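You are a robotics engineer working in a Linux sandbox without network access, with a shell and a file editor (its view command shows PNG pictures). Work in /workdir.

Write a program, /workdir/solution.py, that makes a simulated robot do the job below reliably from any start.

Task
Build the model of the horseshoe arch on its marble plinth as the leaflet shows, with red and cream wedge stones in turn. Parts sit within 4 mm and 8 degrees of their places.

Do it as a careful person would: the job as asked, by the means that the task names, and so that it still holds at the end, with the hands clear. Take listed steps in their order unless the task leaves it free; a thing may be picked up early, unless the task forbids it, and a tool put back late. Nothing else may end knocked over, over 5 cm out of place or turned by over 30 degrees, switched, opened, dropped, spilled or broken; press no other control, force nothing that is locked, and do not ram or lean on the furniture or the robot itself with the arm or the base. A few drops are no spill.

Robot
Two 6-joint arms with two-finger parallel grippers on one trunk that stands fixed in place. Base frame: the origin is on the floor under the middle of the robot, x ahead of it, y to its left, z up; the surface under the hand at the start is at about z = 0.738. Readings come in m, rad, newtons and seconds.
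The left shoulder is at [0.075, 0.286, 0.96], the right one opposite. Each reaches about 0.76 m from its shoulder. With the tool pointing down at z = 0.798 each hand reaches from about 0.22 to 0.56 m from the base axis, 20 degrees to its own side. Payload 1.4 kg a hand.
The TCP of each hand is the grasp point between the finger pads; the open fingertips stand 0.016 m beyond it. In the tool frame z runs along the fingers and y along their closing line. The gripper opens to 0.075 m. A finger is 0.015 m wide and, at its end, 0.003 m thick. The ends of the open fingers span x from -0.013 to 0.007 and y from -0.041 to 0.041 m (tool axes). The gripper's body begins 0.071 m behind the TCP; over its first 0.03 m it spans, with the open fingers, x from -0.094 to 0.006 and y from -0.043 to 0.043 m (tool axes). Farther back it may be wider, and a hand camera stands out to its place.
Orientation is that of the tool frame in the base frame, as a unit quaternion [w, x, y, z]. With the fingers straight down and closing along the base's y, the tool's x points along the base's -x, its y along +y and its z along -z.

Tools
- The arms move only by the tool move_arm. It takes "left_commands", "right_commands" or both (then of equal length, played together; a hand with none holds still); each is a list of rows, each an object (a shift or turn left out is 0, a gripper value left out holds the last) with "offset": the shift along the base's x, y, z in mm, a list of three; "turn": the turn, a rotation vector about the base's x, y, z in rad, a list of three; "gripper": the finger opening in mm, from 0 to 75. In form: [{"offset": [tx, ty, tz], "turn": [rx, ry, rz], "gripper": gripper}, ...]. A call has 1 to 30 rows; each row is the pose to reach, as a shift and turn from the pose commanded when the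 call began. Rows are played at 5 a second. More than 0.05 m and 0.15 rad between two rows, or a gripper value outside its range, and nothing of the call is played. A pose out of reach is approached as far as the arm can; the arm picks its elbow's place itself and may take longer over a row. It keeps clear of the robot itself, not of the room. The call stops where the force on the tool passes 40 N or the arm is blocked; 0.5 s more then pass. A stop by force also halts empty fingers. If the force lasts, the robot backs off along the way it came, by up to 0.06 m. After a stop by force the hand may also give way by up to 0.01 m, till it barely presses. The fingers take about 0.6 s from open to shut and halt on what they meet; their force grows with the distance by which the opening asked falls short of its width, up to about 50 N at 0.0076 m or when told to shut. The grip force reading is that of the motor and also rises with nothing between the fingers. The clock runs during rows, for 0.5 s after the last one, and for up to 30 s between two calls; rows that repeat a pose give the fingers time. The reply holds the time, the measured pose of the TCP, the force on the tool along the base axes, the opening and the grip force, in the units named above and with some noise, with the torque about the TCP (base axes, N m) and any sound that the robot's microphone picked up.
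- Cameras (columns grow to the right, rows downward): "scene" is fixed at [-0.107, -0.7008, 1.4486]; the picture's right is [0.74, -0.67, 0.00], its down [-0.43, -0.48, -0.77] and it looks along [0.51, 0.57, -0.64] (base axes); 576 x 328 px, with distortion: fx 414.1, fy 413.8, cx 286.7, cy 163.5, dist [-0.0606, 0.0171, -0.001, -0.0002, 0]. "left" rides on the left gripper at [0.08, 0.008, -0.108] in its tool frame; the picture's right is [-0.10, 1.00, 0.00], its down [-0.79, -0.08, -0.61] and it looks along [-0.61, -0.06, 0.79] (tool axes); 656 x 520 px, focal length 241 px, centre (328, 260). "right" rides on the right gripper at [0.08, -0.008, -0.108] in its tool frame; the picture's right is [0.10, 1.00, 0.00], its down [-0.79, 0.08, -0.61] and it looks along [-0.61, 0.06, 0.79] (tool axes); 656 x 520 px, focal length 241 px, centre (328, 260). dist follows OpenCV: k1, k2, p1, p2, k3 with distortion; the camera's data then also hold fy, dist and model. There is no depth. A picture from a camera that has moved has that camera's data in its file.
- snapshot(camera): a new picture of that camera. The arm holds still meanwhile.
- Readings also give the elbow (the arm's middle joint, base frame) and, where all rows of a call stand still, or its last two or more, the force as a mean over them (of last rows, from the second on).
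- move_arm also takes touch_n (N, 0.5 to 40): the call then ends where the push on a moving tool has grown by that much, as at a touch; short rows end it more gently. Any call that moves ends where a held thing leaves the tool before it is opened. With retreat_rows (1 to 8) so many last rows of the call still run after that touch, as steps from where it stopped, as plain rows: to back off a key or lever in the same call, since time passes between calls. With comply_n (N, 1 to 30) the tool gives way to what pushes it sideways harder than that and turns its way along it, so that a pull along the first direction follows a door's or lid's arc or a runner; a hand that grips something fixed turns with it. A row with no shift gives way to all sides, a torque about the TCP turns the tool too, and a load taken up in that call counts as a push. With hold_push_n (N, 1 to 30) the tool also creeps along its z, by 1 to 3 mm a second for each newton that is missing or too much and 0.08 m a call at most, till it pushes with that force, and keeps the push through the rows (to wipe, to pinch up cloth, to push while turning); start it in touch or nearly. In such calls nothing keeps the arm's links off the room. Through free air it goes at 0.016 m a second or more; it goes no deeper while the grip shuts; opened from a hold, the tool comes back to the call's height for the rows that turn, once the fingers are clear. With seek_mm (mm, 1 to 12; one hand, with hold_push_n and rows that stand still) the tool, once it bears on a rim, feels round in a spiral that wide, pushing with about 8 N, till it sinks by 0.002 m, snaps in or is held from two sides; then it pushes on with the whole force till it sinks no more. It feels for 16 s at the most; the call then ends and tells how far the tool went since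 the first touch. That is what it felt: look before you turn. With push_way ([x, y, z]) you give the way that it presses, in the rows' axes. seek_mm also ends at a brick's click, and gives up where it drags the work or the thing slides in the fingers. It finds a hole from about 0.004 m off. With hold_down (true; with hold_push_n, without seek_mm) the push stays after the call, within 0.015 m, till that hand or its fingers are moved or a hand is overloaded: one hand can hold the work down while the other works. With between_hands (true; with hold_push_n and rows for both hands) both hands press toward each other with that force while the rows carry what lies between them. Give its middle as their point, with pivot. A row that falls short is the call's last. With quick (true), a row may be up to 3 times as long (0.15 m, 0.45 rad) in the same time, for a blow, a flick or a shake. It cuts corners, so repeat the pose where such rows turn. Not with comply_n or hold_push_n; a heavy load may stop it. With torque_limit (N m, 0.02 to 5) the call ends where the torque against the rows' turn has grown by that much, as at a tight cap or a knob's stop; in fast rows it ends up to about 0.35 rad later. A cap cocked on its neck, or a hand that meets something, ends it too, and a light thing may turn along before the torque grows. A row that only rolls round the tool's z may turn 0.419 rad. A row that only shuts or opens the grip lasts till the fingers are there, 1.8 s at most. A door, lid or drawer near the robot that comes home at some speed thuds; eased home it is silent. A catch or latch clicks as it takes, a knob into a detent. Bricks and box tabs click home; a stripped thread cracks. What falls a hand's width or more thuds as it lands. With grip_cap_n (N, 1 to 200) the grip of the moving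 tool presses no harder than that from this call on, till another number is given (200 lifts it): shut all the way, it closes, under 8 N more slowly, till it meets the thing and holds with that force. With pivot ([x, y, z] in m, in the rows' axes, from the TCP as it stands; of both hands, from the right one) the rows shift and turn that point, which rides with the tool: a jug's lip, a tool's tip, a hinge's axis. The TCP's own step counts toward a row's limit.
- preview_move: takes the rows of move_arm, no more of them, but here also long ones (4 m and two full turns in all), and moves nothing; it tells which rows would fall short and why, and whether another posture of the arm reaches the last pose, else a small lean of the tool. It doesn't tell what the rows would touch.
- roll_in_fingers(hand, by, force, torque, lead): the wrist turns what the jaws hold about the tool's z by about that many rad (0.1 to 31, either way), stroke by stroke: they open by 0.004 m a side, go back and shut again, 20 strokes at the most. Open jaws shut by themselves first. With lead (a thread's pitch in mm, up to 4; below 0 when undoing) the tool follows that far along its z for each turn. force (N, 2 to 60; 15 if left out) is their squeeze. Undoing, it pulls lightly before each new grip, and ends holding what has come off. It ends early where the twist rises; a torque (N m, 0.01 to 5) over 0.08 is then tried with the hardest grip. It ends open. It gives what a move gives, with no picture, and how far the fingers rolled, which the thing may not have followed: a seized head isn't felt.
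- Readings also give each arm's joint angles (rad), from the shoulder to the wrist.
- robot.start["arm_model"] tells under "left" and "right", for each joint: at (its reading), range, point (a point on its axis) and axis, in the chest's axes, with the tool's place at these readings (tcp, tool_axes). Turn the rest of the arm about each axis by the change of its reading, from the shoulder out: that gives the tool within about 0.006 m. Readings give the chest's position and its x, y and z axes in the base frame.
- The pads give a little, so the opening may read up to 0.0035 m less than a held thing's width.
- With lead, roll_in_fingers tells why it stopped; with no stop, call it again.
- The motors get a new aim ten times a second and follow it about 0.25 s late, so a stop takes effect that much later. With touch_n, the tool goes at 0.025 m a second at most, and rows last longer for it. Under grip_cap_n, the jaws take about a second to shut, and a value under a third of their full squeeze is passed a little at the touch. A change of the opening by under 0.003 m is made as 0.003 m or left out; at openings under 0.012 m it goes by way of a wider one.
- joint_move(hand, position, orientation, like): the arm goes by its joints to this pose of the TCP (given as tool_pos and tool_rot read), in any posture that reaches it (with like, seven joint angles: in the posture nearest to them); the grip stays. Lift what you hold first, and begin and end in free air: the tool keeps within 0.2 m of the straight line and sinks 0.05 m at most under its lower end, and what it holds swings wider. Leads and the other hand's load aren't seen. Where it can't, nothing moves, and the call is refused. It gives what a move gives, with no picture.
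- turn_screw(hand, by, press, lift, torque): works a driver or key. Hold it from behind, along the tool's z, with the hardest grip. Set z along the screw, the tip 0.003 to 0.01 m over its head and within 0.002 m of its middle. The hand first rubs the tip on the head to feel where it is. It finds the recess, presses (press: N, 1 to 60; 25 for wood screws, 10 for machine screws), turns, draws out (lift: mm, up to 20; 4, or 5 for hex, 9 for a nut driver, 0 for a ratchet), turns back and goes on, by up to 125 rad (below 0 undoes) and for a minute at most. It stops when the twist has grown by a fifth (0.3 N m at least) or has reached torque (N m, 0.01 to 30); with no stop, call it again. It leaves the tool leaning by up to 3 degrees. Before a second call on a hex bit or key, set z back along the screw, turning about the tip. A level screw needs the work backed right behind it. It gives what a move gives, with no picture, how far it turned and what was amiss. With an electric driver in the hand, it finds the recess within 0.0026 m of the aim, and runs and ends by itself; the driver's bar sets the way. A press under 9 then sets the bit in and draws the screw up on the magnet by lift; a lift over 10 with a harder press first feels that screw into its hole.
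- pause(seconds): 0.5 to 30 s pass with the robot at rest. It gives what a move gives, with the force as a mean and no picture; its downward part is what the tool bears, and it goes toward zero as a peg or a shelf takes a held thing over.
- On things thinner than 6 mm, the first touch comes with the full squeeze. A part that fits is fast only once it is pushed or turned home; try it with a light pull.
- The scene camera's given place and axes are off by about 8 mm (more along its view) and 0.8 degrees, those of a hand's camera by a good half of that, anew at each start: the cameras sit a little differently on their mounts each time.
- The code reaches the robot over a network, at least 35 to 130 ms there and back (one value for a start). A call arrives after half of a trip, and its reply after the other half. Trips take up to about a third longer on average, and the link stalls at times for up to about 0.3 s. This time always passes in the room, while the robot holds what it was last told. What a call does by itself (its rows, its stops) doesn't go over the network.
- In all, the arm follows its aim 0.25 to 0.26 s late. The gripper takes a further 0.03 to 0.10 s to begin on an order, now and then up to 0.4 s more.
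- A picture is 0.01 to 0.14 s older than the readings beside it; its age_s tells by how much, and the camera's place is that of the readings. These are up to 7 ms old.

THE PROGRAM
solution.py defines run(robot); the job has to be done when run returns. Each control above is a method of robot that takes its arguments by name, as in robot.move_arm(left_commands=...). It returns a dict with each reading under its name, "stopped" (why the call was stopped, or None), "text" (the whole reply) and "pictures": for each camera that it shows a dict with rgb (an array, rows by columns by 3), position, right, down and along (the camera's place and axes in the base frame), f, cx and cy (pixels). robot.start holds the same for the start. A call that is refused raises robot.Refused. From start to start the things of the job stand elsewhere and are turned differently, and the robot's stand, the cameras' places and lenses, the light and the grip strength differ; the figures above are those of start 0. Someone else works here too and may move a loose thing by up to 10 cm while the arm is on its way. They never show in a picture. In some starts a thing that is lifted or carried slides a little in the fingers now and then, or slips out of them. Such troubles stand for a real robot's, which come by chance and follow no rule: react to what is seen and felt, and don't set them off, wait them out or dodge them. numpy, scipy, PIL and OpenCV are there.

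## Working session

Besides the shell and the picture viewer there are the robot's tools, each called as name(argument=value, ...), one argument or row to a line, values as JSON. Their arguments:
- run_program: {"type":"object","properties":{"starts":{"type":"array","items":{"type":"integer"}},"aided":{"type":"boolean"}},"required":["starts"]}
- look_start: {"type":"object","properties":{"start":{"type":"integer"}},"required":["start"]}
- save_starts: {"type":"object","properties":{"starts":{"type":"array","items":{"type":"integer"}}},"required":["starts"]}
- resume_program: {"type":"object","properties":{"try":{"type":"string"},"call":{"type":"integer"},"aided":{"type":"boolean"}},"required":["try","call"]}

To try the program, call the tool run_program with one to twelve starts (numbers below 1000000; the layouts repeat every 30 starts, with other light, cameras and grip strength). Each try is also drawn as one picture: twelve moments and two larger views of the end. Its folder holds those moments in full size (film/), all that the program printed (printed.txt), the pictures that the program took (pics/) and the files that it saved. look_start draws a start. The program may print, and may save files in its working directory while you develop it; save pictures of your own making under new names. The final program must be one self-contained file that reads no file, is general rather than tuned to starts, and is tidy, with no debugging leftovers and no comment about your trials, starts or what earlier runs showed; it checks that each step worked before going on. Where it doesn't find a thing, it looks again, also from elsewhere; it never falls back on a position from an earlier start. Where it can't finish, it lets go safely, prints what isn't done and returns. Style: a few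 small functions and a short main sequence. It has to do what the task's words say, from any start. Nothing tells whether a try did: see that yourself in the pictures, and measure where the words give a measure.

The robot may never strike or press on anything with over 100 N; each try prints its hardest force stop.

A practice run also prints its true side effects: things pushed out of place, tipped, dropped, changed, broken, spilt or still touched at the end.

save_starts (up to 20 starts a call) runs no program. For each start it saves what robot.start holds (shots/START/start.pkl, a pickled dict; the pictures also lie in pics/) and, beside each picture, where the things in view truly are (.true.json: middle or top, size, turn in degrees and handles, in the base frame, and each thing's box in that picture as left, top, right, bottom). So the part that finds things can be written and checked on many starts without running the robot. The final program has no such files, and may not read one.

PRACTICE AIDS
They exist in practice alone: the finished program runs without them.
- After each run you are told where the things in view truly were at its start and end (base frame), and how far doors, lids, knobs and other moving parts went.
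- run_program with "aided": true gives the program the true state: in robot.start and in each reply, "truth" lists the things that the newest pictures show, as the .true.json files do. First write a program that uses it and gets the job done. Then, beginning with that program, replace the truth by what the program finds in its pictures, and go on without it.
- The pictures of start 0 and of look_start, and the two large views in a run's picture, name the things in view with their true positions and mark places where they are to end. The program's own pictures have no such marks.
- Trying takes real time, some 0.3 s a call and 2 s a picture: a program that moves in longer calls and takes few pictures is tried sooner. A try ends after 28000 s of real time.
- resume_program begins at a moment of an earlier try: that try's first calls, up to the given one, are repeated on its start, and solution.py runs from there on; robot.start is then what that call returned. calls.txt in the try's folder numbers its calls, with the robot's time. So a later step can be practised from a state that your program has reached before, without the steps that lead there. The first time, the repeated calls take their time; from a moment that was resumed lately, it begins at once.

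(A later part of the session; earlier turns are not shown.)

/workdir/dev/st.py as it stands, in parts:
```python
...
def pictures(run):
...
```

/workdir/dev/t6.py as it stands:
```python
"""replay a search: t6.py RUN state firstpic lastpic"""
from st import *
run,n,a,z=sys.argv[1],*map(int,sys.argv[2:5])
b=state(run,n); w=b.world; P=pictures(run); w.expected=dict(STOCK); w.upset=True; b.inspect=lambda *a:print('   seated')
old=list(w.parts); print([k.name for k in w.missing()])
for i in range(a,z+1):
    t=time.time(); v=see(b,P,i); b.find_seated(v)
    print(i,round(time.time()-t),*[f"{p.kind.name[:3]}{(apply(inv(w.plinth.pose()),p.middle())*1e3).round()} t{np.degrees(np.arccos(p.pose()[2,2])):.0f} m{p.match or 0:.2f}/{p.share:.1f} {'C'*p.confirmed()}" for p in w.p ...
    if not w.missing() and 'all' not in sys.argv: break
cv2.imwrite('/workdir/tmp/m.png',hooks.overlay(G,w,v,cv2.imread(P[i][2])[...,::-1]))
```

```bash
cd /workdir/dev; export OMP_NUM_THREADS=1; sed -n 286,353p src/60_acting.py; cat st.py; time python t6.py 039_start213 1169 408 426 all
```

```text
            arm.load, part.seat, part.astray, part.picks = part, None, False, part.picks + 1
            arm.borne = [(6, apply(part.relative(), part.kind.shape.middle), part.kind.weight)]
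            way_out = [moved(arm.goal, shift) for shift in station.shifts[-2::-1]]
        finally:
            for T in way_out:
                arm.glide(T)
        self.look(arm)

    def place(self, station, choice):
        """Brings the held part to a seat or to a stop on the table, and lets go once it is there."""
        arm, grasp, _ = station.hold(choice)
        part, seat, plinth = arm.load, station.owner, self.world.plinth
        part.local = part.local @ inv(grasp @ part.relative())  # the same pose, as the plan sees it

        def target(shift):
            goal = plinth.pose() @ self.target_of(seat, shift) if seat else station.pose
            if seat and not part.kind.near(plinth.pose() @ seat.local, station.pose, 0.008, 0.1):
                raise Setback("the plinth was moved")
            if seat and part.amiss() or not part.kind.near(part.relative(), inv(grasp), 0.005, 0.2):
                raise Setback(f"the {part.kind.name} slid in the fingers")
            return moved(goal, shift) @ inv(part.relative())

        self.travel(arm, target(station.shifts[0]))
        view = self.look(arm)
        if seat and not self.world.model_shows():
            self.look_for_plinth()
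            raise Setback("the model does not show where it was")
        for guide in self.guides(seat) if seat else ():
            if not self.measure(view, guide, guide.seat):
                self.measure(None, guide, guide.seat)
            elif not guide.in_place():
                self.inspect([guide], [arm])
                raise Setback(f"the {guide.kind.name} seems to have moved")
        way_out = [target(shift) for shift in station.shifts[-2::-1]]
        try:
            if seat:
                self.unchecked = True
                self.insert(arm, station, target)
            else:
                arm.glide(target(station.shifts[-1]), 0.005, settle=0.5)
            arm.release()
            part.attach(None, station.again.pose, 1.5 * ON_TABLE)
            part.judged_from = np.inf
            if seat:
                self.measure(None, part, seat)
        finally:
            for T in way_out:
                arm.glide(T)
        view = self.look(arm)
        if seat and not (part.kind.round and self.measure(view, part, seat) and part.in_place()):
            self.inspect([part] if part.kind.round else self.arch(), [arm])

    def insert(self, arm, station, target):
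        """Takes the held part onto its rod or into its groove; where it does not enter, aims anew."""
        seat, (aim, home) = station.owner, station.shifts[1:]
        way, deep = unit(aim - home), norm(aim - home) > 0.02
        entered, slack = (aim - 0.013 * way, 3.5 * MM) if deep else (home, seat.slack)
        for attempt, aside in enumerate(np.outer((0, 0, 1, -1, 2, -2, 0), self.world.plinth.pose()[:3, 1] * MM)):
            self.steer(arm, lambda: target(aim + aside), 1.3 * MM)
            wedged = 2.5 * MM * (attempt == 6 and seat.kind in STONES)  # a wedged stone settles once it is free
            if self.advance_to(arm, target, entered + aside, way, slack + wedged):
                if not deep or self.advance_to(arm, target, home, way, seat.slack):
                    return
                depth = step_to(arm.pose(), target(entered))[0] @ way
                if depth > 6 * MM and seat.kind is not TYMPANUM:  # cocked on its rod, it slides on once it is free
                    return arm.glide(target(entered - depth * way))
                break
        raise Setback(f"the {station.kind.name} did not go in")
"""load a checkpoint: from st import *; b=state(run,n)"""
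from ctl import *
import sol,hooks,glob,json,time
G=vars(sol)
def state(run,n=None):
    if n is None: n=max(int(f.split('/')[-1][:-4]) for f in glob.glob(f'/workdir/runs/{run}/state/*.pkl'))
    b=hooks.load(G,f'/workdir/runs/{run}/state/{n}.pkl')
    for a in b.arms: a.__dict__.setdefault('failures',[])
    return b
def pictures(run):
    st,L=replies(run); out={}; w={h:st[h+'_width'] for h in SIDES}
    files=[f for f in sorted(glob.glob(f'/workdir/runs/{run}/pics/*.png'),key=lambda f:int(f.split('/')[-1].split('_')[0])) if not f.split('/')[-1].startswith('000')]
    files=files[-sum(l[1]=='snapshot' for l in L):]
    for n,name,kw,r in L:
        if name=='snapshot':
            h=kw['camera']; out[len(out)+1]=(h,r['pictures'][h],files[len(out)],w[h])
        else: w={h:r[h+'_width'] for h in SIDES}
    return out
def see(b,P,i,out=None):
    h,p,f,w=P[i]; p=dict(p,rgb=cv2.imread(f)[...,::-1]); arm=b.arms[h=='right']; arm.width=w
    v=b.world.observe(arm,p)
    if out: cv2.imwrite('/workdir/tmp/m.png',hooks.overlay(G,b.world,v,p['rgb']))
    return v
def calls(run):
    """call number of each picture"""
    return {i+1:l[0] for i,l in enumerate(l for l in replies(run)[1] if l[1]=='snapshot')}
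def checkpoints(run): return sorted(int(f.split('/')[-1][:-4]) for f in glob.glob(f'/workdir/runs/{run}/state/*.pkl'))
np.set_printoptions(precision=1,suppress=True,linewidth=200)
def show(st,ch):
    for i,c in enumerate(ch):
        for s in (st[i].again,st[i+1]):
            arm,g,w=s.hold(c); T=s.pose@g
            print('   ',arm.hand[0],(s.pose[:3,3]*1e3).round(),'down',-s.pose[2,:3],'gap %.1f'%(s.shifts[-1,2]*1e3),'tilt %.0f'%np.degrees(np.arccos(-T[2,2])),'w%.0f'%(w*1e3),'grip',apply(g,PINCH)*1e3,'cost %.1f'%s.costs.min(2).ravel()[c])
def loose(w):
    for p in w.loose(): print('  ',p.kind.name,(p.middle()*1e3).round(),'down',-p.pose()[2,:3],p.confirmed())
['red wedge stone']
408 1
409 2
410 5
411 1
412 2
413 8
414 1
415 0
416 0
417 2
418 2
419 1
420 1
421 0
422 2
423 2
424 0
425 0
426 2
real	0m35.202s
user	0m34.110s
sys	0m0.499s
```

```bash
cd /workdir/dev; export OMP_NUM_THREADS=1; cat > t9.py <<'E'
from st import *
from sol import *
run='039_start213'; P=pictures(run)
rows=[]
for i in (408,410,413):
    rgb=cv2.imread(P[i][2])[...,::-1]
    L=cv2.GaussianBlur(np.log(np.float32(rgb)+10),(0,0),1)
    a=L[...,0]-L[...,1]; b=L[...,0]-L[...,2]
    f=lambda m,lo,hi:cv2.applyColorMap(np.uint8(((m-lo)/(hi-lo)).clip(0,1)*255),cv2.COLORMAP_TURBO)
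    rows.append(np.hstack([rgb[...,::-1],f(a,.2,1.0),f(b,.2,1.6)]))
cv2.imwrite('/workdir/tmp/m.png',cv2.resize(np.vstack(rows),None,fx=.75,fy=.75,interpolation=cv2.INTER_AREA))
E
python t9.py; time python t8.py
```

```text
start213 6 [0.75 1.12 0.61 0.77] [0.07 0.29] [0.07 0.29]
start93 9 [0.86 0.86 0.66 0.7 ] [0.12 0.03] [0.12 0.02]
start219 6 [0.83 1.04 0.6  0.67] [0.18 0.31] [0.17 0.28]
start92 2 [0.77 1.04 0.56 1.  ] [0.19 0.01] [0.18 0.  ]
start215 5 [0.86 1.24 0.65 0.83] [0.2  0.38] [0.19 0.36]
start86 9 [0.7  1.12 0.35 0.49] [0.22 0.44] [0.21 0.43]
start217 10 [0.75 1.33 0.46 0.52] [0.22 0.65] [0.22 0.65]
start218 3 [0.87 1.41 0.63 0.76] [0.23 0.59] [0.22 0.59]
start216 11 [0.82 1.25 0.43 0.56] [0.23 0.27] [0.22 0.25]
start102 12 [0.77 1.06 0.4  0.55] [0.23 0.27] [0.23 0.24]
start80 9 [0.83 1.16 0.57 0.93] [0.25 0.11] [0.24 0.1 ]
start85 4 [0.8  1.03 0.43 0.61] [0.3 0.3] [0.29 0.27]
start87 5 [0.75 1.09 0.31 0.85] [0.36 0.01] [ 0.35 -0.03]
start62 9 [0.81 1.   0.31 0.46] [0.38 0.34] [0.37 0.32]
start79 9 [1.01 1.16 0.33 0.75] [0.57 0.12] [0.43 0.1 ]
min blue [(-0.28999999165534973, 'start212'), (-0.23999999463558197, 'start99'), (-0.18000000715255737, 'start61'), (-0.1599999964237213, 'start82')]
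real	1m28.963s
user	1m22.198s
sys	0m2.741s
```

View /workdir/tmp/m.png

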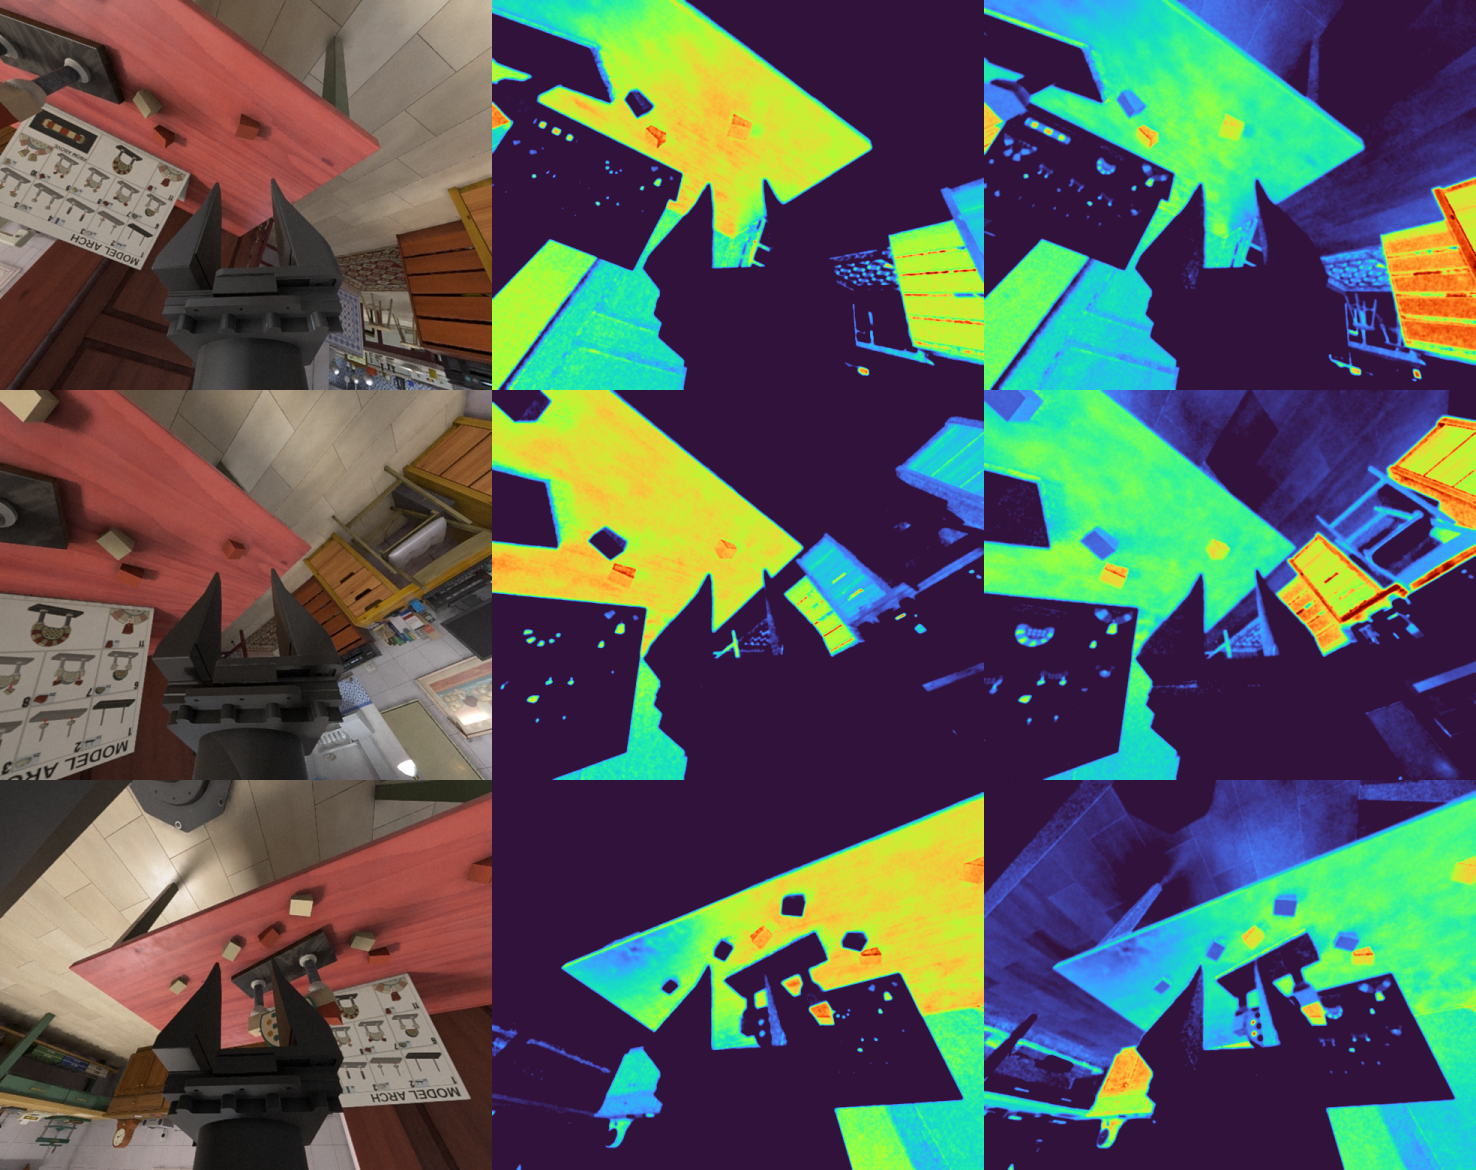

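```bash
cd /workdir/dev; export OMP_NUM_THREADS=1; cat ed.py; cat ../runs/03[79]_*/printed.txt | sort | uniq -c | sort -rn | head -40; grep -n "clearness" src/*.py; sed -n 60,125p src/30_belief.py
```

```text
import glob
def F(n): return glob.glob(f'/workdir/dev/src/{n}_*.py')[0] if isinstance(n,int) else n
def sub(p,a,b):
    p=F(p); s=open(p).read(); assert s.count(a)==1,(p,a,s.count(a)); open(p,'w').write(s.replace(a,b))
def between(p,a,b,new):
    p=F(p); s=open(p).read(); assert s.count(a)==1,(a,s.count(a)); i=s.index(a); j=s.index(b,i+1) if b else len(s); open(p,'w').write(s[:i]+new+s[j:])
     12 The arch is built.
      7 Setback: the red wedge stone is not where it was
      6 Setback: the red wedge stone slipped out of the fingers
      4 Setback: the cream wedge stone slipped out of the fingers
      2 Setback: the cream wedge stone is not where it was
      1 Setback: the springer block slid in the fingers
      1 Setback: the red wedge stone is not on its seat
      1 Setback: the red wedge stone does not show where it was
      1 Setback: the column shaft slipped out of the fingers
      1 Setback: the column foot slipped out of the fingers
      1 Setback: the column foot does not show where it was
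      1 Setback: the column capital slipped out of the fingers
      1 Setback: the column capital slid in the fingers
      1 Setback: the column capital is not where it was
      1 Setback: a pose was out of reach
      1 8 setbacks; calls 858 pics 310 cpu 241 MB 274 real 2454; The arch is built.
      1 8 setbacks; calls 810 pics 281 cpu 342 MB 363 real 2184; The arch is built.
      1 8 setbacks; calls 1759 pics 588 cpu 1345 MB 367 real 5205; stopped by dev
      1 2 setbacks; calls 626 pics 215 cpu 189 MB 254 real 1618; The arch is built.
      1 19 setbacks; calls 1836 pics 659 cpu 1349 MB 489 real 5214; stopped by dev
      1 1 setbacks; calls 764 pics 262 cpu 270 MB 298 real 2026; The arch is built.
      1 1 setbacks; calls 587 pics 211 cpu 240 MB 269 real 1711; The arch is built.
      1 1 setbacks; calls 548 pics 193 cpu 176 MB 277 real 1509; The arch is built.
      1 1 setbacks; calls 542 pics 189 cpu 176 MB 297 real 1455; The arch is built.
      1 0 setbacks; calls 696 pics 234 cpu 223 MB 289 real 1819; The arch is built.
      1 0 setbacks; calls 508 pics 178 cpu 149 MB 268 real 1365; The arch is built.
      1 0 setbacks; calls 502 pics 175 cpu 144 MB 269 real 1318; The arch is built.
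src/20_parts.py:23:        self.clearness = {"teal": 0.75, "black": 0.9}.get(colour, 1)  # dark things show fewer edges
src/30_belief.py:236:        """For each point, the distance along its normal to the likeliest edge, and its clearness."""
src/30_belief.py:243:        clearness = np.where((peak >= before) & (peak > after), peak ** 2 / (peak ** 2 + 25), 0)
src/30_belief.py:244:        best = np.arange(len(pixels)), (clearness * np.exp(-0.5 * (offset / reach) ** 2)
src/30_belief.py:246:        return offset[best] * (clearness[best] > 0), clearness[best]
src/30_belief.py:255:            offset, clearness = self.nearest_edges(pixels + flow @ z, normals, reach)
src/30_belief.py:259:                trust = weights * clearness / (1 + 2 * miss ** 2) ** 2 / (0.3 * reach) ** 2
src/30_belief.py:262:        return z, information, clearness * np.exp(-0.5 * ((wanted - across @ z) / 0.7) ** 2)
src/40_finding.py:66:        return match(normals, support) / kind.clearness, T, share
src/40_finding.py:236:                thing.match = match(normals, support[:len(normals)]) / thing.kind.clearness
        J[:3, self.slot[3:]] = np.cross(hinge[:3, 3], hinge[:3, :3].T).T
        return J


class Thing(Frame):
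    def __init__(self, belief, kind, local, sigma, parent=None):
        super().__init__(belief, local, sigma, parent)
        self.kind = kind
        self.seat, self.astray = None, False  # astray: found to be off its seat
        self.picks = self.pushes = 0
        self.match, self.share = None, 0  # how well and how much of it the last picture showed
        self.judged_from = np.inf  # the distance from which its kind was last told
        self.seen_from = []

    def middle(self):
        return apply(self.pose(), self.kind.shape.middle)

    def shows(self):
        return self.share > 0.3 and (self.match or 0) > GOOD_MATCH

    def amiss(self):
        return self.share > 0.5 and (self.match or 0) < FAIR_MATCH

    def in_place(self):
        """Whether it is near enough to its seat; the depth, which pictures tell worst, counts least.

        A stone that a push can still set right is held to a stricter measure.
        """
        shift = apply(self.relative() - self.seat.local, self.kind.shape.middle) * (1, 0.4, 0.9)
        angle = self.kind.offset(self.relative(), self.seat.local)[1]
        limit = (2.2, 2.8, 3.1)[self.pushes] if self.stands_out() else 2.9
        return norm(shift) < limit * MM and angle < (0.09 if self.kind is SPRINGER else 0.12)

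    def stands_out(self):
        """Whether it is a low stone that a push toward the panel would bring nearer to its seat."""
        return self.seat.low and self.pushes < 3 and 1.5 * MM < (inv(self.seat.local) @ self.relative())[2, 3] < 0.012

    def confirmed(self):
        return bool(self.seat) or any(norm(eye - self.seen_from[0]) > 0.04 for eye in self.seen_from)


def camera_pose(picture):
    axes = np.column_stack([picture[axis] for axis in ("right", "down", "along")])
    return pose(picture["position"], Rotation.from_matrix(axes).as_rotvec())


def tool_pose(reply, hand):
    turn = Rotation.from_quat(np.roll(reply[hand + "_tool_rot"], -1))
    return pose(reply[hand + "_tool_pos"], turn.as_rotvec())


class ArmModel:
    """Where an arm and its camera truly are, given the readings."""

    def __init__(self, belief, hand, start):
        self.belief, self.hand, self.side = belief, hand, SIDES[hand]
        self.socket = pose((0.06, 0.3 * self.side, 0.96))
        self.base = Frame(belief, self.socket, (4, 4, 10, 10, 10, 10))
        self.offsets, self.slack = belief.claim(25), belief.claim()
        self.mount = inv(tool_pose(start, hand)) @ camera_pose(start["pictures"][hand])
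        self.camera = Frame(belief, self.mount, (3.5, 3.5, 3.5, 5, 5, 5), self)
        self.outline = Thing(belief, OPEN_HAND, np.eye(4), (0.1, 0.1, 0.1, 1, 1, 1), self)
        self.width = start[hand + "_width"]
        self.read(tool_pose(start, hand))
        self.pictured_at, self.cache = self.q, (None, None)
```

```bash
cd /workdir/dev; export OMP_NUM_THREADS=1; sed -n 1,130p src/20_parts.py; grep -h -i "setback" ../runs/039_*/log.txt | sed 's/^[ 0-9.]*//' | sort | uniq -c | sort -rn | head -30
```

```text
# ---------------------------------------------------------------- the kit

ROD_X, ROD_TOP, PLINTH_TOP = 72, 160, 22
ARCH_CENTRE, STONE_RADIUS = 27.5, 74.1  # above the tympanum's foot; of a wedge's middle
PINCH = np.array([-0.5, 0, 11]) * MM  # the point of the tool frame that is put on a part's grip
POINTING_DOWN = pose(turn=np.pi * Y)


class Kind:
    """A kind of thing: its shape and colour, how it can lie and how it can be held.

    weight: in newtons
    likes:  turns that leave it looking the same
    downs:  its directions that can point down on the table, the usual one first
    steady: in how many of these it can be set down
    grips:  (point between the pads, closing direction, width, cost); those that cost
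            2 or more only serve to bring it to a better place on the table
    """

    def __init__(self, name, shape, colour="pale", likes=spins(Z, 1), downs=(-Z,), steady=1, grips=(), weight=0):
        self.name, self.shape, self.colour, self.likes, self.weight = name, shape, colour, likes, weight
        self.round, self.steady = len(likes) > 2, steady
        self.clearness = {"teal": 0.75, "black": 0.9}.get(colour, 1)  # dark things show fewer edges
        self.rests = [self.resting(unit(np.array(down, float))) for down in downs]
        grasps = [(pose(np.multiply(point, MM), turn_onto(Y, closing)) @ lean @ POINTING_DOWN
                   @ flip @ pose(-PINCH), width * MM, cost)
                  for point, closing, width, cost in grips
                  for lean, flip in product(spins(Y, 60), spins(Z, 1 if len(likes) > 1 else 2))]
        self.grasps, self.widths, self.costs = (np.array([g[i] for g in grasps]) for i in range(3))
        self.margins = np.ones(len(grasps))

    def offset(self, A, B):
        """The distance and the angle between two poses of it, as far as they can be told apart."""
        angle = (norm(turn_onto(A[:3, 2], B[:3, 2])) if self.round
                 else norm(step_to(A @ self.likes, B)[1], axis=1).min())
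        return norm(apply(A, self.shape.middle) - apply(B, self.shape.middle)), angle

    def near(self, A, B, distance, angle):
        return np.all(np.less(self.offset(A, B), (distance, angle)))

    def held_by(self, grasp, width):
        """This kind with one more grasp: the one by which a hand holds it now, which needs less margin."""
        closing = np.abs(self.grasps[self.costs < 2, :3, 1] @ grasp[:3, 1]).max()
        kind = copy(self)
        kind.grasps, kind.widths = np.r_[self.grasps, [grasp]], np.r_[self.widths, width]
        kind.costs = np.r_[self.costs, 1.5 if self.round or closing > 0.985 else 3]
        kind.margins = np.r_[self.margins, 0.5]
        return kind

    def lies_flat(self, T):
        return any(((T @ self.likes)[:, 2, :3] @ rest[2, :3]).max() > 0.9999 for rest in self.rests)

    def resting(self, down):
        """The pose in which it lies on the table over the origin with that direction down."""
        T = pose(turn=turn_onto(down, -Z))
        x, y, _ = apply(T, self.shape.middle)
        return moved(T, [-x, -y, TABLE - apply(T, self.shape.corners)[:, 2].min()])


def bore(height):
    rims = lathe([(3.3, 0), (3.3, height)], sides=16)
    return [line_on(np.r_[rim, rim[:1]], normal) for rim, normal in zip(rims, (-Z, Z))]


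def turned_part(name, profile, width, heights, downs, steady, weight):
    grips = [((0, 0, z), Y, width, 0.1 * i) for i, z in enumerate(heights)]
    grips += [((share * width, 0, z), Y, width, cost)
              for share, z, cost in ((-0.13, heights[-1], 1), (-0.26, heights[-1], 2), (0.26, 4, 3))]
    shape = Shape([lathe(profile)], bore(profile[-1][1]))
    return Kind(name, shape, likes=spins(Z, 24), downs=downs, steady=steady, grips=grips, weight=weight)


def springer():
    side = np.array([(23, 0), (23, 36), (-16.4, 36), (-16.9, 29), (-18.3, 22), (-20.7, 15),
                     (-24, 8), (-32, 8), (-32, 0)])
    pieces = [prism(side[i], -15, 15) for i in ([0, 1, 2, 4], [0, 4, 6], [0, 6, 7, 8])]
    grips = [((1, 0, 20), Y, 30, 0), ((2, 0, 28), Y, 30, 0.3), ((3, 0, 31), X, 40.5, 1.5),
             ((-12, 0, 28), Y, 30, 2), ((18, 0, 28), Y, 30, 2)]
    return Kind("springer block", Shape([prism(side, -15, 15)], bore(36), pieces),
                downs=(-Z, X, Z, Y, -Y, (-28, 0, 15.6)), steady=5, grips=grips, weight=1.05)


def tympanum():
    def disc(radius):
        low = np.arcsin(ARCH_CENTRE / radius)
        a = np.linspace(-low, np.pi + low, 40)
        return np.c_[radius * np.cos(a), ARCH_CENTRE + radius * np.sin(a)]

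    bodies = [prism(disc(61.4), -18.45, -15.9), prism(disc(55), -15.9, 15.9),
              prism(disc(61.4), 15.9, 18.45)]
    borders = [line_on(ring, face) for ring, face in zip(prism(disc(56.7), -18.45, 18.45), (-Y, Y))]
    grips = [((0, 0, 58), Y, 36.9, 0), ((0, 0, 70), Y, 36.9, 0.4), ((-20, 0, 68), Y, 36.9, 2)]
    return Kind("tympanum panel", Shape(bodies, borders), "teal", spins(Z, 2), (-Z, Y), grips=grips, weight=1.87)


def wedge(name, colour):
    side = [(-9.4, -19.45), (9.4, -19.45), (16.3, 19.45), (-16.3, 19.45)]
    grips = [((0, 0, 4), Y, 30, 0), ((0, 0, 9), Y, 30, 0.2), ((0, 0, 13), Y, 30, 0.8), ((0, 0, 13), X, 32, 3)]
    for s in (1, -1):
        grips += [((5 * s, 0, 11), Y, 30, 0.5), ((3.5 * s, 0, 14), Y, 30, 0.9), ((8 * s, 0, 14), Y, 30, 1),
                  ((3 * s, 6, 0), Z, 38.9, 2), ((3 * s, 6, 0), -Z, 38.9, 2)]
    return Kind(name, Shape([prism(side, -15, 15)]), colour, spins(Z, 2),
                ((38.9, 0, -6.9), -Z, Y, Z), steady=4, grips=grips, weight=0.68)


FOOT = turned_part("column foot", [(19.6, 0), (19.6, 7.6), (14.5, 16)], 38.5, (7.5, 8.7, 9.8), (-Z, Z, X), 3, 0.46)
SHAFT = turned_part("column shaft", [(11.8, 0), (11.8, 70)], 24, (53, 60), (-Z, X), 2, 0.8)
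CAPITAL = turned_part("column capital", [(13.8, 0), (20.75, 12.7), (20.75, 24)], 41, (15, 18),
                      (-Z, Z, X, (12.7, 0, -6.95)), 3, 0.65)
SPRINGER, TYMPANUM = springer(), tympanum()
RED, CREAM = wedge("red wedge stone", "red"), wedge("cream wedge stone", "pale")
STONES = (RED, CREAM)
STOCK = {TYMPANUM: 1, FOOT: 2, SHAFT: 2, CAPITAL: 2, SPRINGER: 2, RED: 5, CREAM: 4}
PLINTH = Kind("marble plinth", colour="black", likes=spins(Z, 2), shape=Shape(
    [box((-129.7, 129.7), (-49.3, 49.3), (0, 21))]  # the bevel makes it look lower than it is
    + [lathe([(3, 21), (3, ROD_TOP - 4), (1, ROD_TOP)], x, 16) for x in (ROD_X, -ROD_X)]))
ROD = Kind("rod", PLINTH.shape, likes=spins(Z, 24),
           grips=[((0, 0, z), Y, 16, z / 40) for z in (35, 45, 55, 65, 75, 88)])
OUTER_FACE = Kind("outer face of a stone", RED.shape, likes=spins(Z, 2), grips=[((0, 0, 26), Y, 0, 0)])
BESIDE = Kind("floor beside a part", RED.shape, likes=spins(Z, 24), grips=[((0, 0, 11), Y, 0, 0)])
LEAFLET = Kind("leaflet", Shape(
    [], [line_on(np.array([(-97, -210.4, 5), (-97, 210.4, 5), (53.7, 210.4, 265.6),
                           (53.7, -210.4, 265.6), (-97, -210.4, 5)]) * MM, (-0.75 ** 0.5, 0, 0.5))],
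    [prism([(-97, 0), (-97, 5), (53.7, 265.6), (97, 0)], -210.4, 210.4)], spacing=8 * MM))


class Seat:
    """A part's place in the plinth's frame, and the ways to bring it there.

    ways:   the part's shifts from the seat on arrival, while aiming and at release, and a cost
     11 PRINT Setback: the red wedge stone is not where it was
     11 !! SETBACK the red wedge stone is not where it was
      8 PRINT Setback: a red wedge stone was not found
      7 PRINT Setback: the red wedge stone slipped out of the fingers
      7 !! SETBACK the red wedge stone slipped out of the fingers
      6 PRINT Setback: the column capital slid in the fingers
      6 !! SETBACK the column capital slid in the fingers
      5 PRINT Setback: the tympanum panel did not go in
      5 !! SETBACK the tympanum panel did not go in
      4 PRINT Setback: the hand does not get to its place
      4 !! SETBACK the hand does not get to its place
      2 PRINT Setback: the model does not show where it was
      2 PRINT Setback: the column shaft slipped out of the fingers
      2 !! SETBACK the model does not show where it was
      2 !! SETBACK the column shaft slipped out of the fingers
      1 PRINT Setback: the tympanum panel slid in the fingers
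      1 PRINT Setback: the springer block seems to have moved
      1 PRINT Setback: the red wedge stone slid in the fingers
      1 PRINT Setback: the red wedge stone does not show where it was
      1 !! SETBACK the tympanum panel slid in the fingers
      1 !! SETBACK the springer block seems to have moved
      1 !! SETBACK the red wedge stone slid in the fingers
      1 !! SETBACK the red wedge stone does not show where it was
```

```bash
cd /workdir/dev; cat lg.sh; grep -n "SETBACK" ../runs/039_start213/log.txt ../runs/039_start223/log.txt ../runs/039_start218/log.txt | cut -c1-150; sed -n 1,200p hooks.py | head -150
```

```text
#!/bin/bash
# lg.sh RUN from to [width] [grep -v pattern]
awk -v a=$2 -v b=$3 '$1>=a && $1<=b {$2="";$3="";print}' /workdir/runs/$1/log.txt | grep -vE "${5:-== advance|-> True|plan_transfer|END seat}" | sed -E 's/ +/ /g; s/\[ /[/g; s/\. / /g; s/\.\]/]/g' | cut -c1-${4:-140}
../runs/039_start213/log.txt:31:  33    79   21    !! SETBACK the hand does not get to its place
../runs/039_start213/log.txt:49:  63   144   25    !! SETBACK the hand does not get to its place
../runs/039_start213/log.txt:59:  75   170   27    !! SETBACK the hand does not get to its place
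../runs/039_start213/log.txt:180: 230   473   62   !! SETBACK the column capital slid in the fingers
../runs/039_start213/log.txt:203: 251   510   67   !! SETBACK the column capital slid in the fingers
../runs/039_start213/log.txt:270: 325   657   83    !! SETBACK the column capital slid in the fingers
../runs/039_start213/log.txt:295: 348   698   87   !! SETBACK the column capital slid in the fingers
../runs/039_start213/log.txt:320: 367   731   91   !! SETBACK the column capital slid in the fingers
../runs/039_start213/log.txt:973: 979  2247  606   !! SETBACK the red wedge stone is not where it was
../runs/039_start213/log.txt:1084:1078  2539  741   !! SETBACK the red wedge stone is not where it was
../runs/039_start213/log.txt:1355:1367  3347 1029   !! SETBACK the red wedge stone is not where it was
../runs/039_start223/log.txt:177: 240   537   79   !! SETBACK the column capital slid in the fingers
../runs/039_start223/log.txt:271: 341   732   97   !! SETBACK the tympanum panel did not go in
../runs/039_start223/log.txt:280: 345   739   99   !! SETBACK the model does not show where it was
../runs/039_start223/log.txt:297: 356   766  104   !! SETBACK the springer block seems to have moved
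../runs/039_start223/log.txt:327: 389   826  111   !! SETBACK the tympanum panel did not go in
../runs/039_start223/log.txt:343: 404   847  112   !! SETBACK the tympanum panel did not go in
../runs/039_start223/log.txt:360: 421   872  115   !! SETBACK the tympanum panel did not go in
../runs/039_start223/log.txt:377: 438   896  118   !! SETBACK the tympanum panel did not go in
../runs/039_start218/log.txt:637: 732  1567  278   !! SETBACK the red wedge stone slipped out of the fingers
../runs/039_start218/log.txt:750: 852  1871  372   !! SETBACK the red wedge stone is not where it was
../runs/039_start218/log.txt:788: 889  1978  409   !! SETBACK the red wedge stone is not where it was
../runs/039_start218/log.txt:866: 967  2167  478   !! SETBACK the red wedge stone is not where it was
../runs/039_start218/log.txt:987:1100  2521  596   !! SETBACK the red wedge stone is not where it was
../runs/039_start218/log.txt:1090:1218  2862  714   !! SETBACK the red wedge stone is not where it was
../runs/039_start218/log.txt:1198:1336  3204  843   !! SETBACK the hand does not get to its place
../runs/039_start218/log.txt:1554:1723  4402 1303   !! SETBACK the red wedge stone slipped out of the fingers
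"""dev only: logging, overlays, checkpoints"""
import os,time,pickle,traceback,json,io,types,sys
import numpy as np, cv2
from numpy.linalg import norm,inv
np.set_printoptions(precision=1,suppress=True,linewidth=200)

def named(G):
    d={k:v for k,v in G.items() if isinstance(v,type) and v.__module__==G['__name__'] or isinstance(v,(G['Kind'],G['Shape']))}
    for k,v in list(d.items()):
        if isinstance(v,G['Kind']): d[k+'.shape']=v.shape
    return d
def dump(G,obj,path,robot):
    ids={id(v):k for k,v in named(G).items()}; ids[id(robot)]='robot'
    ids.update({id(s):f'seat{i}' for i,s in enumerate(obj.seats)})
    class P(pickle.Pickler):
        def persistent_id(self,o): return ids.get(id(o))
    with open(path,'wb') as f: P(f).dump(obj)
def load(G,path,robot=None):
    d=named(G); d['robot']=robot
    d.update({f'seat{i}':s for i,s in enumerate(s for st in G['building_steps']() for s in st)})
    class U(pickle.Unpickler):
        def persistent_load(self,k): return d[k]
    b=U(open(path,'rb')).load()
    for f in b.world.things()+[x for a in b.arms for x in (a.base,a.camera,a.outline)]:
        if not hasattr(f,'hinge'): f.hinge=G['pose'](f.pivot); f.local=inv(f.hinge)@f.local
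    for a in b.arms:
        for k,v in dict(world=b.world,borne=[],unsure=0,failures=[]).items(): a.__dict__.setdefault(k,v)
    for p in b.world.parts: p.__dict__.setdefault('picks',0)
    for a in b.arms: a.__dict__.setdefault('stopped_at',None)
    for k,v in dict(unchecked=False).items(): b.__dict__.setdefault(k,v)
    return b
def short(kind): return kind.name.replace('column ','').split()[0]
def overlay(G,world,view,rgb,scale=2):
    im=cv2.resize(np.ascontiguousarray(rgb[...,::-1]),None,fx=scale,fy=scale,interpolation=cv2.INTER_CUBIC)
    shapes=[(t,t.kind.shape,inv(t.pose())) for t in world.things()]
    hand=[(s,inv(T)) for s,T in view.arm.blinds()]
    for t in world.things():
        px=view.outline(t.kind.shape,t.pose(),hand+[(s,b) for o,s,b in shapes if o is not t],300)[0]
        c=(0,255,0) if (t.match or 0)>G['GOOD_MATCH'] else (0,255,255) if (t.match or 0)>G['FAIR_MATCH'] else (255,0,255)
        for u,v in (px+.5)*scale-.5: cv2.circle(im,(int(round(u*4)),int(round(v*4))),2,c,-1,cv2.LINE_AA,2)
        if len(px): cv2.putText(im,f"{short(t.kind)[:3]}{int(100*(t.match or 0))}",tuple(int(x) for x in px[px[:,1].argmin()]*scale-(20,6)),0,.4,c)
    return im

class Proxy:
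    def __init__(self,robot):
        self.r=robot; self.start=robot.start; self.Refused=robot.Refused; self.n=0; self.pics=0; self.t=robot.start['time']; self.last=None; self.truth={}; self.dropper=None
        self.rec=open('replies.pkl','wb'); pickle.dump(robot.start,self.rec)
    def __getattr__(self,name):
        def call(**kw):
            self.n+=1
            fake=name=='move_arm' and self.dropper and self.dropper(kw)
            r=getattr(self.r,name)(**kw)
            if fake: r=dict(r,stopped='practice: it left the tool')
            self.last=r; self.t=r.get('time',self.t)
            if r.get('pictures'): self.pics+=1
            if r.get('truth'): self.truth=r['truth']
            pickle.dump((self.n,name,kw,{k:({c:{a:b for a,b in p.items() if a!='rgb'} for c,p in v.items()} if k=='pictures' else v) for k,v in r.items()}),self.rec); self.rec.flush()
            return r
        return call

def install(G):
    B=G['Builder']; real=G['run']; S=types.SimpleNamespace(robot=None,depth=0,t0=time.time(),b=None)
    cfg=json.load(open('/workdir/dev/cfg.json'))
    def log(*a):
        with open('log.txt','a') as f: print(f"{S.robot.n:4d} {S.robot.t:5.0f} {time.process_time():4.0f} "+' '*S.depth,*a,file=f)
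    G['log']=log
    def show(a):
        if isinstance(a,G['Station']): return f"St({short(a.kind)} {(a.pose[:3,3]*1e3).round()}{' wide' if a.wide else ''})"
        if isinstance(a,G['Thing']): return f"{short(a.kind)}{(a.middle()[:2]*1e3).round()}"
        if isinstance(a,G['Seat']): return f"seat{S.b.seats.index(a)}"
        if isinstance(a,G['ArmModel']): return a.hand
        if isinstance(a,np.ndarray) and a.size>16 or isinstance(a,list) and len(a)>6: return '.'
        if isinstance(a,np.ndarray): return str(((a[:3,3] if a.ndim==2 else a)*1e3).round())
        if isinstance(a,(list,tuple)): return '['+' '.join(map(show,a))+']'
        if isinstance(a,(float,np.floating)): return f'{a:.4g}'
        if isinstance(a,(int,str,bool,np.integer,np.bool_,type(None))): return str(a)
        return '.'
    def trace(owner,name,extra=None):
        f=owner[name] if isinstance(owner,dict) else getattr(owner,name,None)
        if f is None: return
        def g(*a,**k):
            log(name,*[show(x) for x in a if show(x)!='.'],extra(*a) if extra else ''); S.depth+=1
            try:
                r=f(*a,**k)
                if r is not None and show(r)!='.': log('->',show(r))
                return r
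            except G['Setback'] as e:
                if not getattr(e,'logged',0): log('!! SETBACK',e); e.logged=1
                raise
            finally: S.depth-=1
        if isinstance(owner,dict): owner[name]=g
        else: setattr(owner,name,g)
    def grasp(b,st,ch,*_):
        arm,g,w=st.hold(ch); T=st.pose@g
        return f"{arm.hand} tilt {np.degrees(np.arccos(-T[2,2])):.0f} grip {G['apply'](g,G['PINCH'])*1e3} w{w*1e3:.0f} cost {st.costs.min(2).ravel()[ch]:.1f} q {np.degrees(arm.joints_for(T)).round()}"
    for n in cfg.get('trace',[]): trace(B,n,grasp if n in('pick','place') else None)
    for n in ('plan_transfer','plan_stand','blockers'): trace(G,n)
    for n in ('forget','find_plinth'): trace(G['World'],n)
    look=B.look
    def look2(self,arm,*a,**k):
        v=look(self,arm,*a,**k); w=self.world; sh,tu=G['step_to'](arm.goal,arm.pose())
        near=sorted([t for t in w.parts if t.match is not None],key=lambda t:norm(t.middle()-arm.pose()[:3,3]))[:2]
        low=[t for t in w.things() if t.match is not None and t.match<G['FAIR_MATCH'] and t.share>.5]
        f=lambda t:f"{short(t.kind)[:3]} {t.match:.2f}/{t.share:.1f}"
        log(f"pic{S.robot.pics} {arm.hand[0]} off {sh*1e3} {(tu*1e3).round()} w{arm.width*1e3:.1f} n{len(w.parts)}",*[f(t) for t in ([w.plinth] if w.plinth and w.plinth.match else [])+near],'LOW' if low else '',*[show(t) for t in low],
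            f"load {w.belief.mean[arm.load.slot]*1e3}" if arm.load else '')
        if cfg.get('overlay',1):
            os.makedirs('ov',exist_ok=True); cv2.imwrite(f'ov/{S.robot.pics:03d}.jpg',overlay(G,w,v,S.robot.last['pictures'][arm.hand]['rgb']),[1,88])
        return v
    B.look=look2
    insp=B.inspect
    def insp2(self,parts,*a):
        insp(self,parts,*a)
        log('  arch',*[f"s{self.seats.index(p.seat)}{((p.relative()-p.seat.local)[:3,3]*1e3)}{np.degrees(p.kind.offset(p.relative(),p.seat.local)[1]):.0f}m{100*(p.match or 0):.0f}".replace(' ',',').replace(',,',',').replace('[,','[') for p in parts])
    B.inspect=insp2
    adv=B.advance
    def adv2(self):
        S.b=self; os.makedirs('state',exist_ok=True); dump(G,self,f'state/{S.robot.n}.pkl',S.robot); log('== advance')
        done=sum(p.seat is not None for p in self.world.parts)
        if done>=cfg.get('stop_after',99) or os.path.exists('/workdir/STOP') or os.path.exists('STOP') or S.robot.t>cfg.get('max_time',6000): raise KeyboardInterrupt
        return adv(self)
    B.advance=adv2
    init=B.__init__
    def init2(self,robot):
        if cfg.get('states') and robot.start['time']>0:
            def miss(s):
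                f=open(f'/workdir/runs/{s[0]}/replies.pkl','rb'); pickle.load(f); q={}
                while True:
                    n,_,_,r=pickle.load(f); q.update(r)
                    if n==s[1]: return abs(q['time']-robot.start['time'])*.001+sum(norm(np.subtract(q[k],robot.start[k])) for k in ('left_tool_pos','right_tool_pos'))
            cfg['state']='/workdir/runs/%s/state/%d.pkl'%tuple(min(cfg['states'],key=miss))
        if cfg.get('state') and robot.start['time']>0:
            self.__dict__.update(load(G,cfg['state'],robot).__dict__); robot.n=int(os.path.basename(cfg['state'])[:-4])
            for a in self.arms: a.__dict__.setdefault('failures',[])
            self.__dict__.setdefault('pushes',0); self.__dict__.setdefault('next_stand',None)
            if cfg.get('more'): cfg['stop_after']=cfg['more']+sum(p.seat is not None for p in self.world.parts); cfg['max_time']=robot.start['time']+cfg.get('span',500)
            if cfg.get('patch'): exec(cfg['patch'],G,{'self':self})
        else:
            init(self,robot)
            if cfg.get('patch'): exec(cfg['patch'],G,{'self':self})
        S.b=self
    B.__init__=init2
    def run(robot):
        S.robot=Proxy(robot); cv2.setNumThreads(1)
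        if cfg.get('drop'):
            rng=np.random.default_rng(int(abs(robot.start['left_tool_pos'][0])*1e6)+cfg.get('seed',0)); D=dict(part=None,rows=None,done=set())
            def dropper(kw):
                arm=next((a for a in S.b.arms if a.load),None)
                if not arm: D['part']=None; return
                if arm.load is not D['part']:
```

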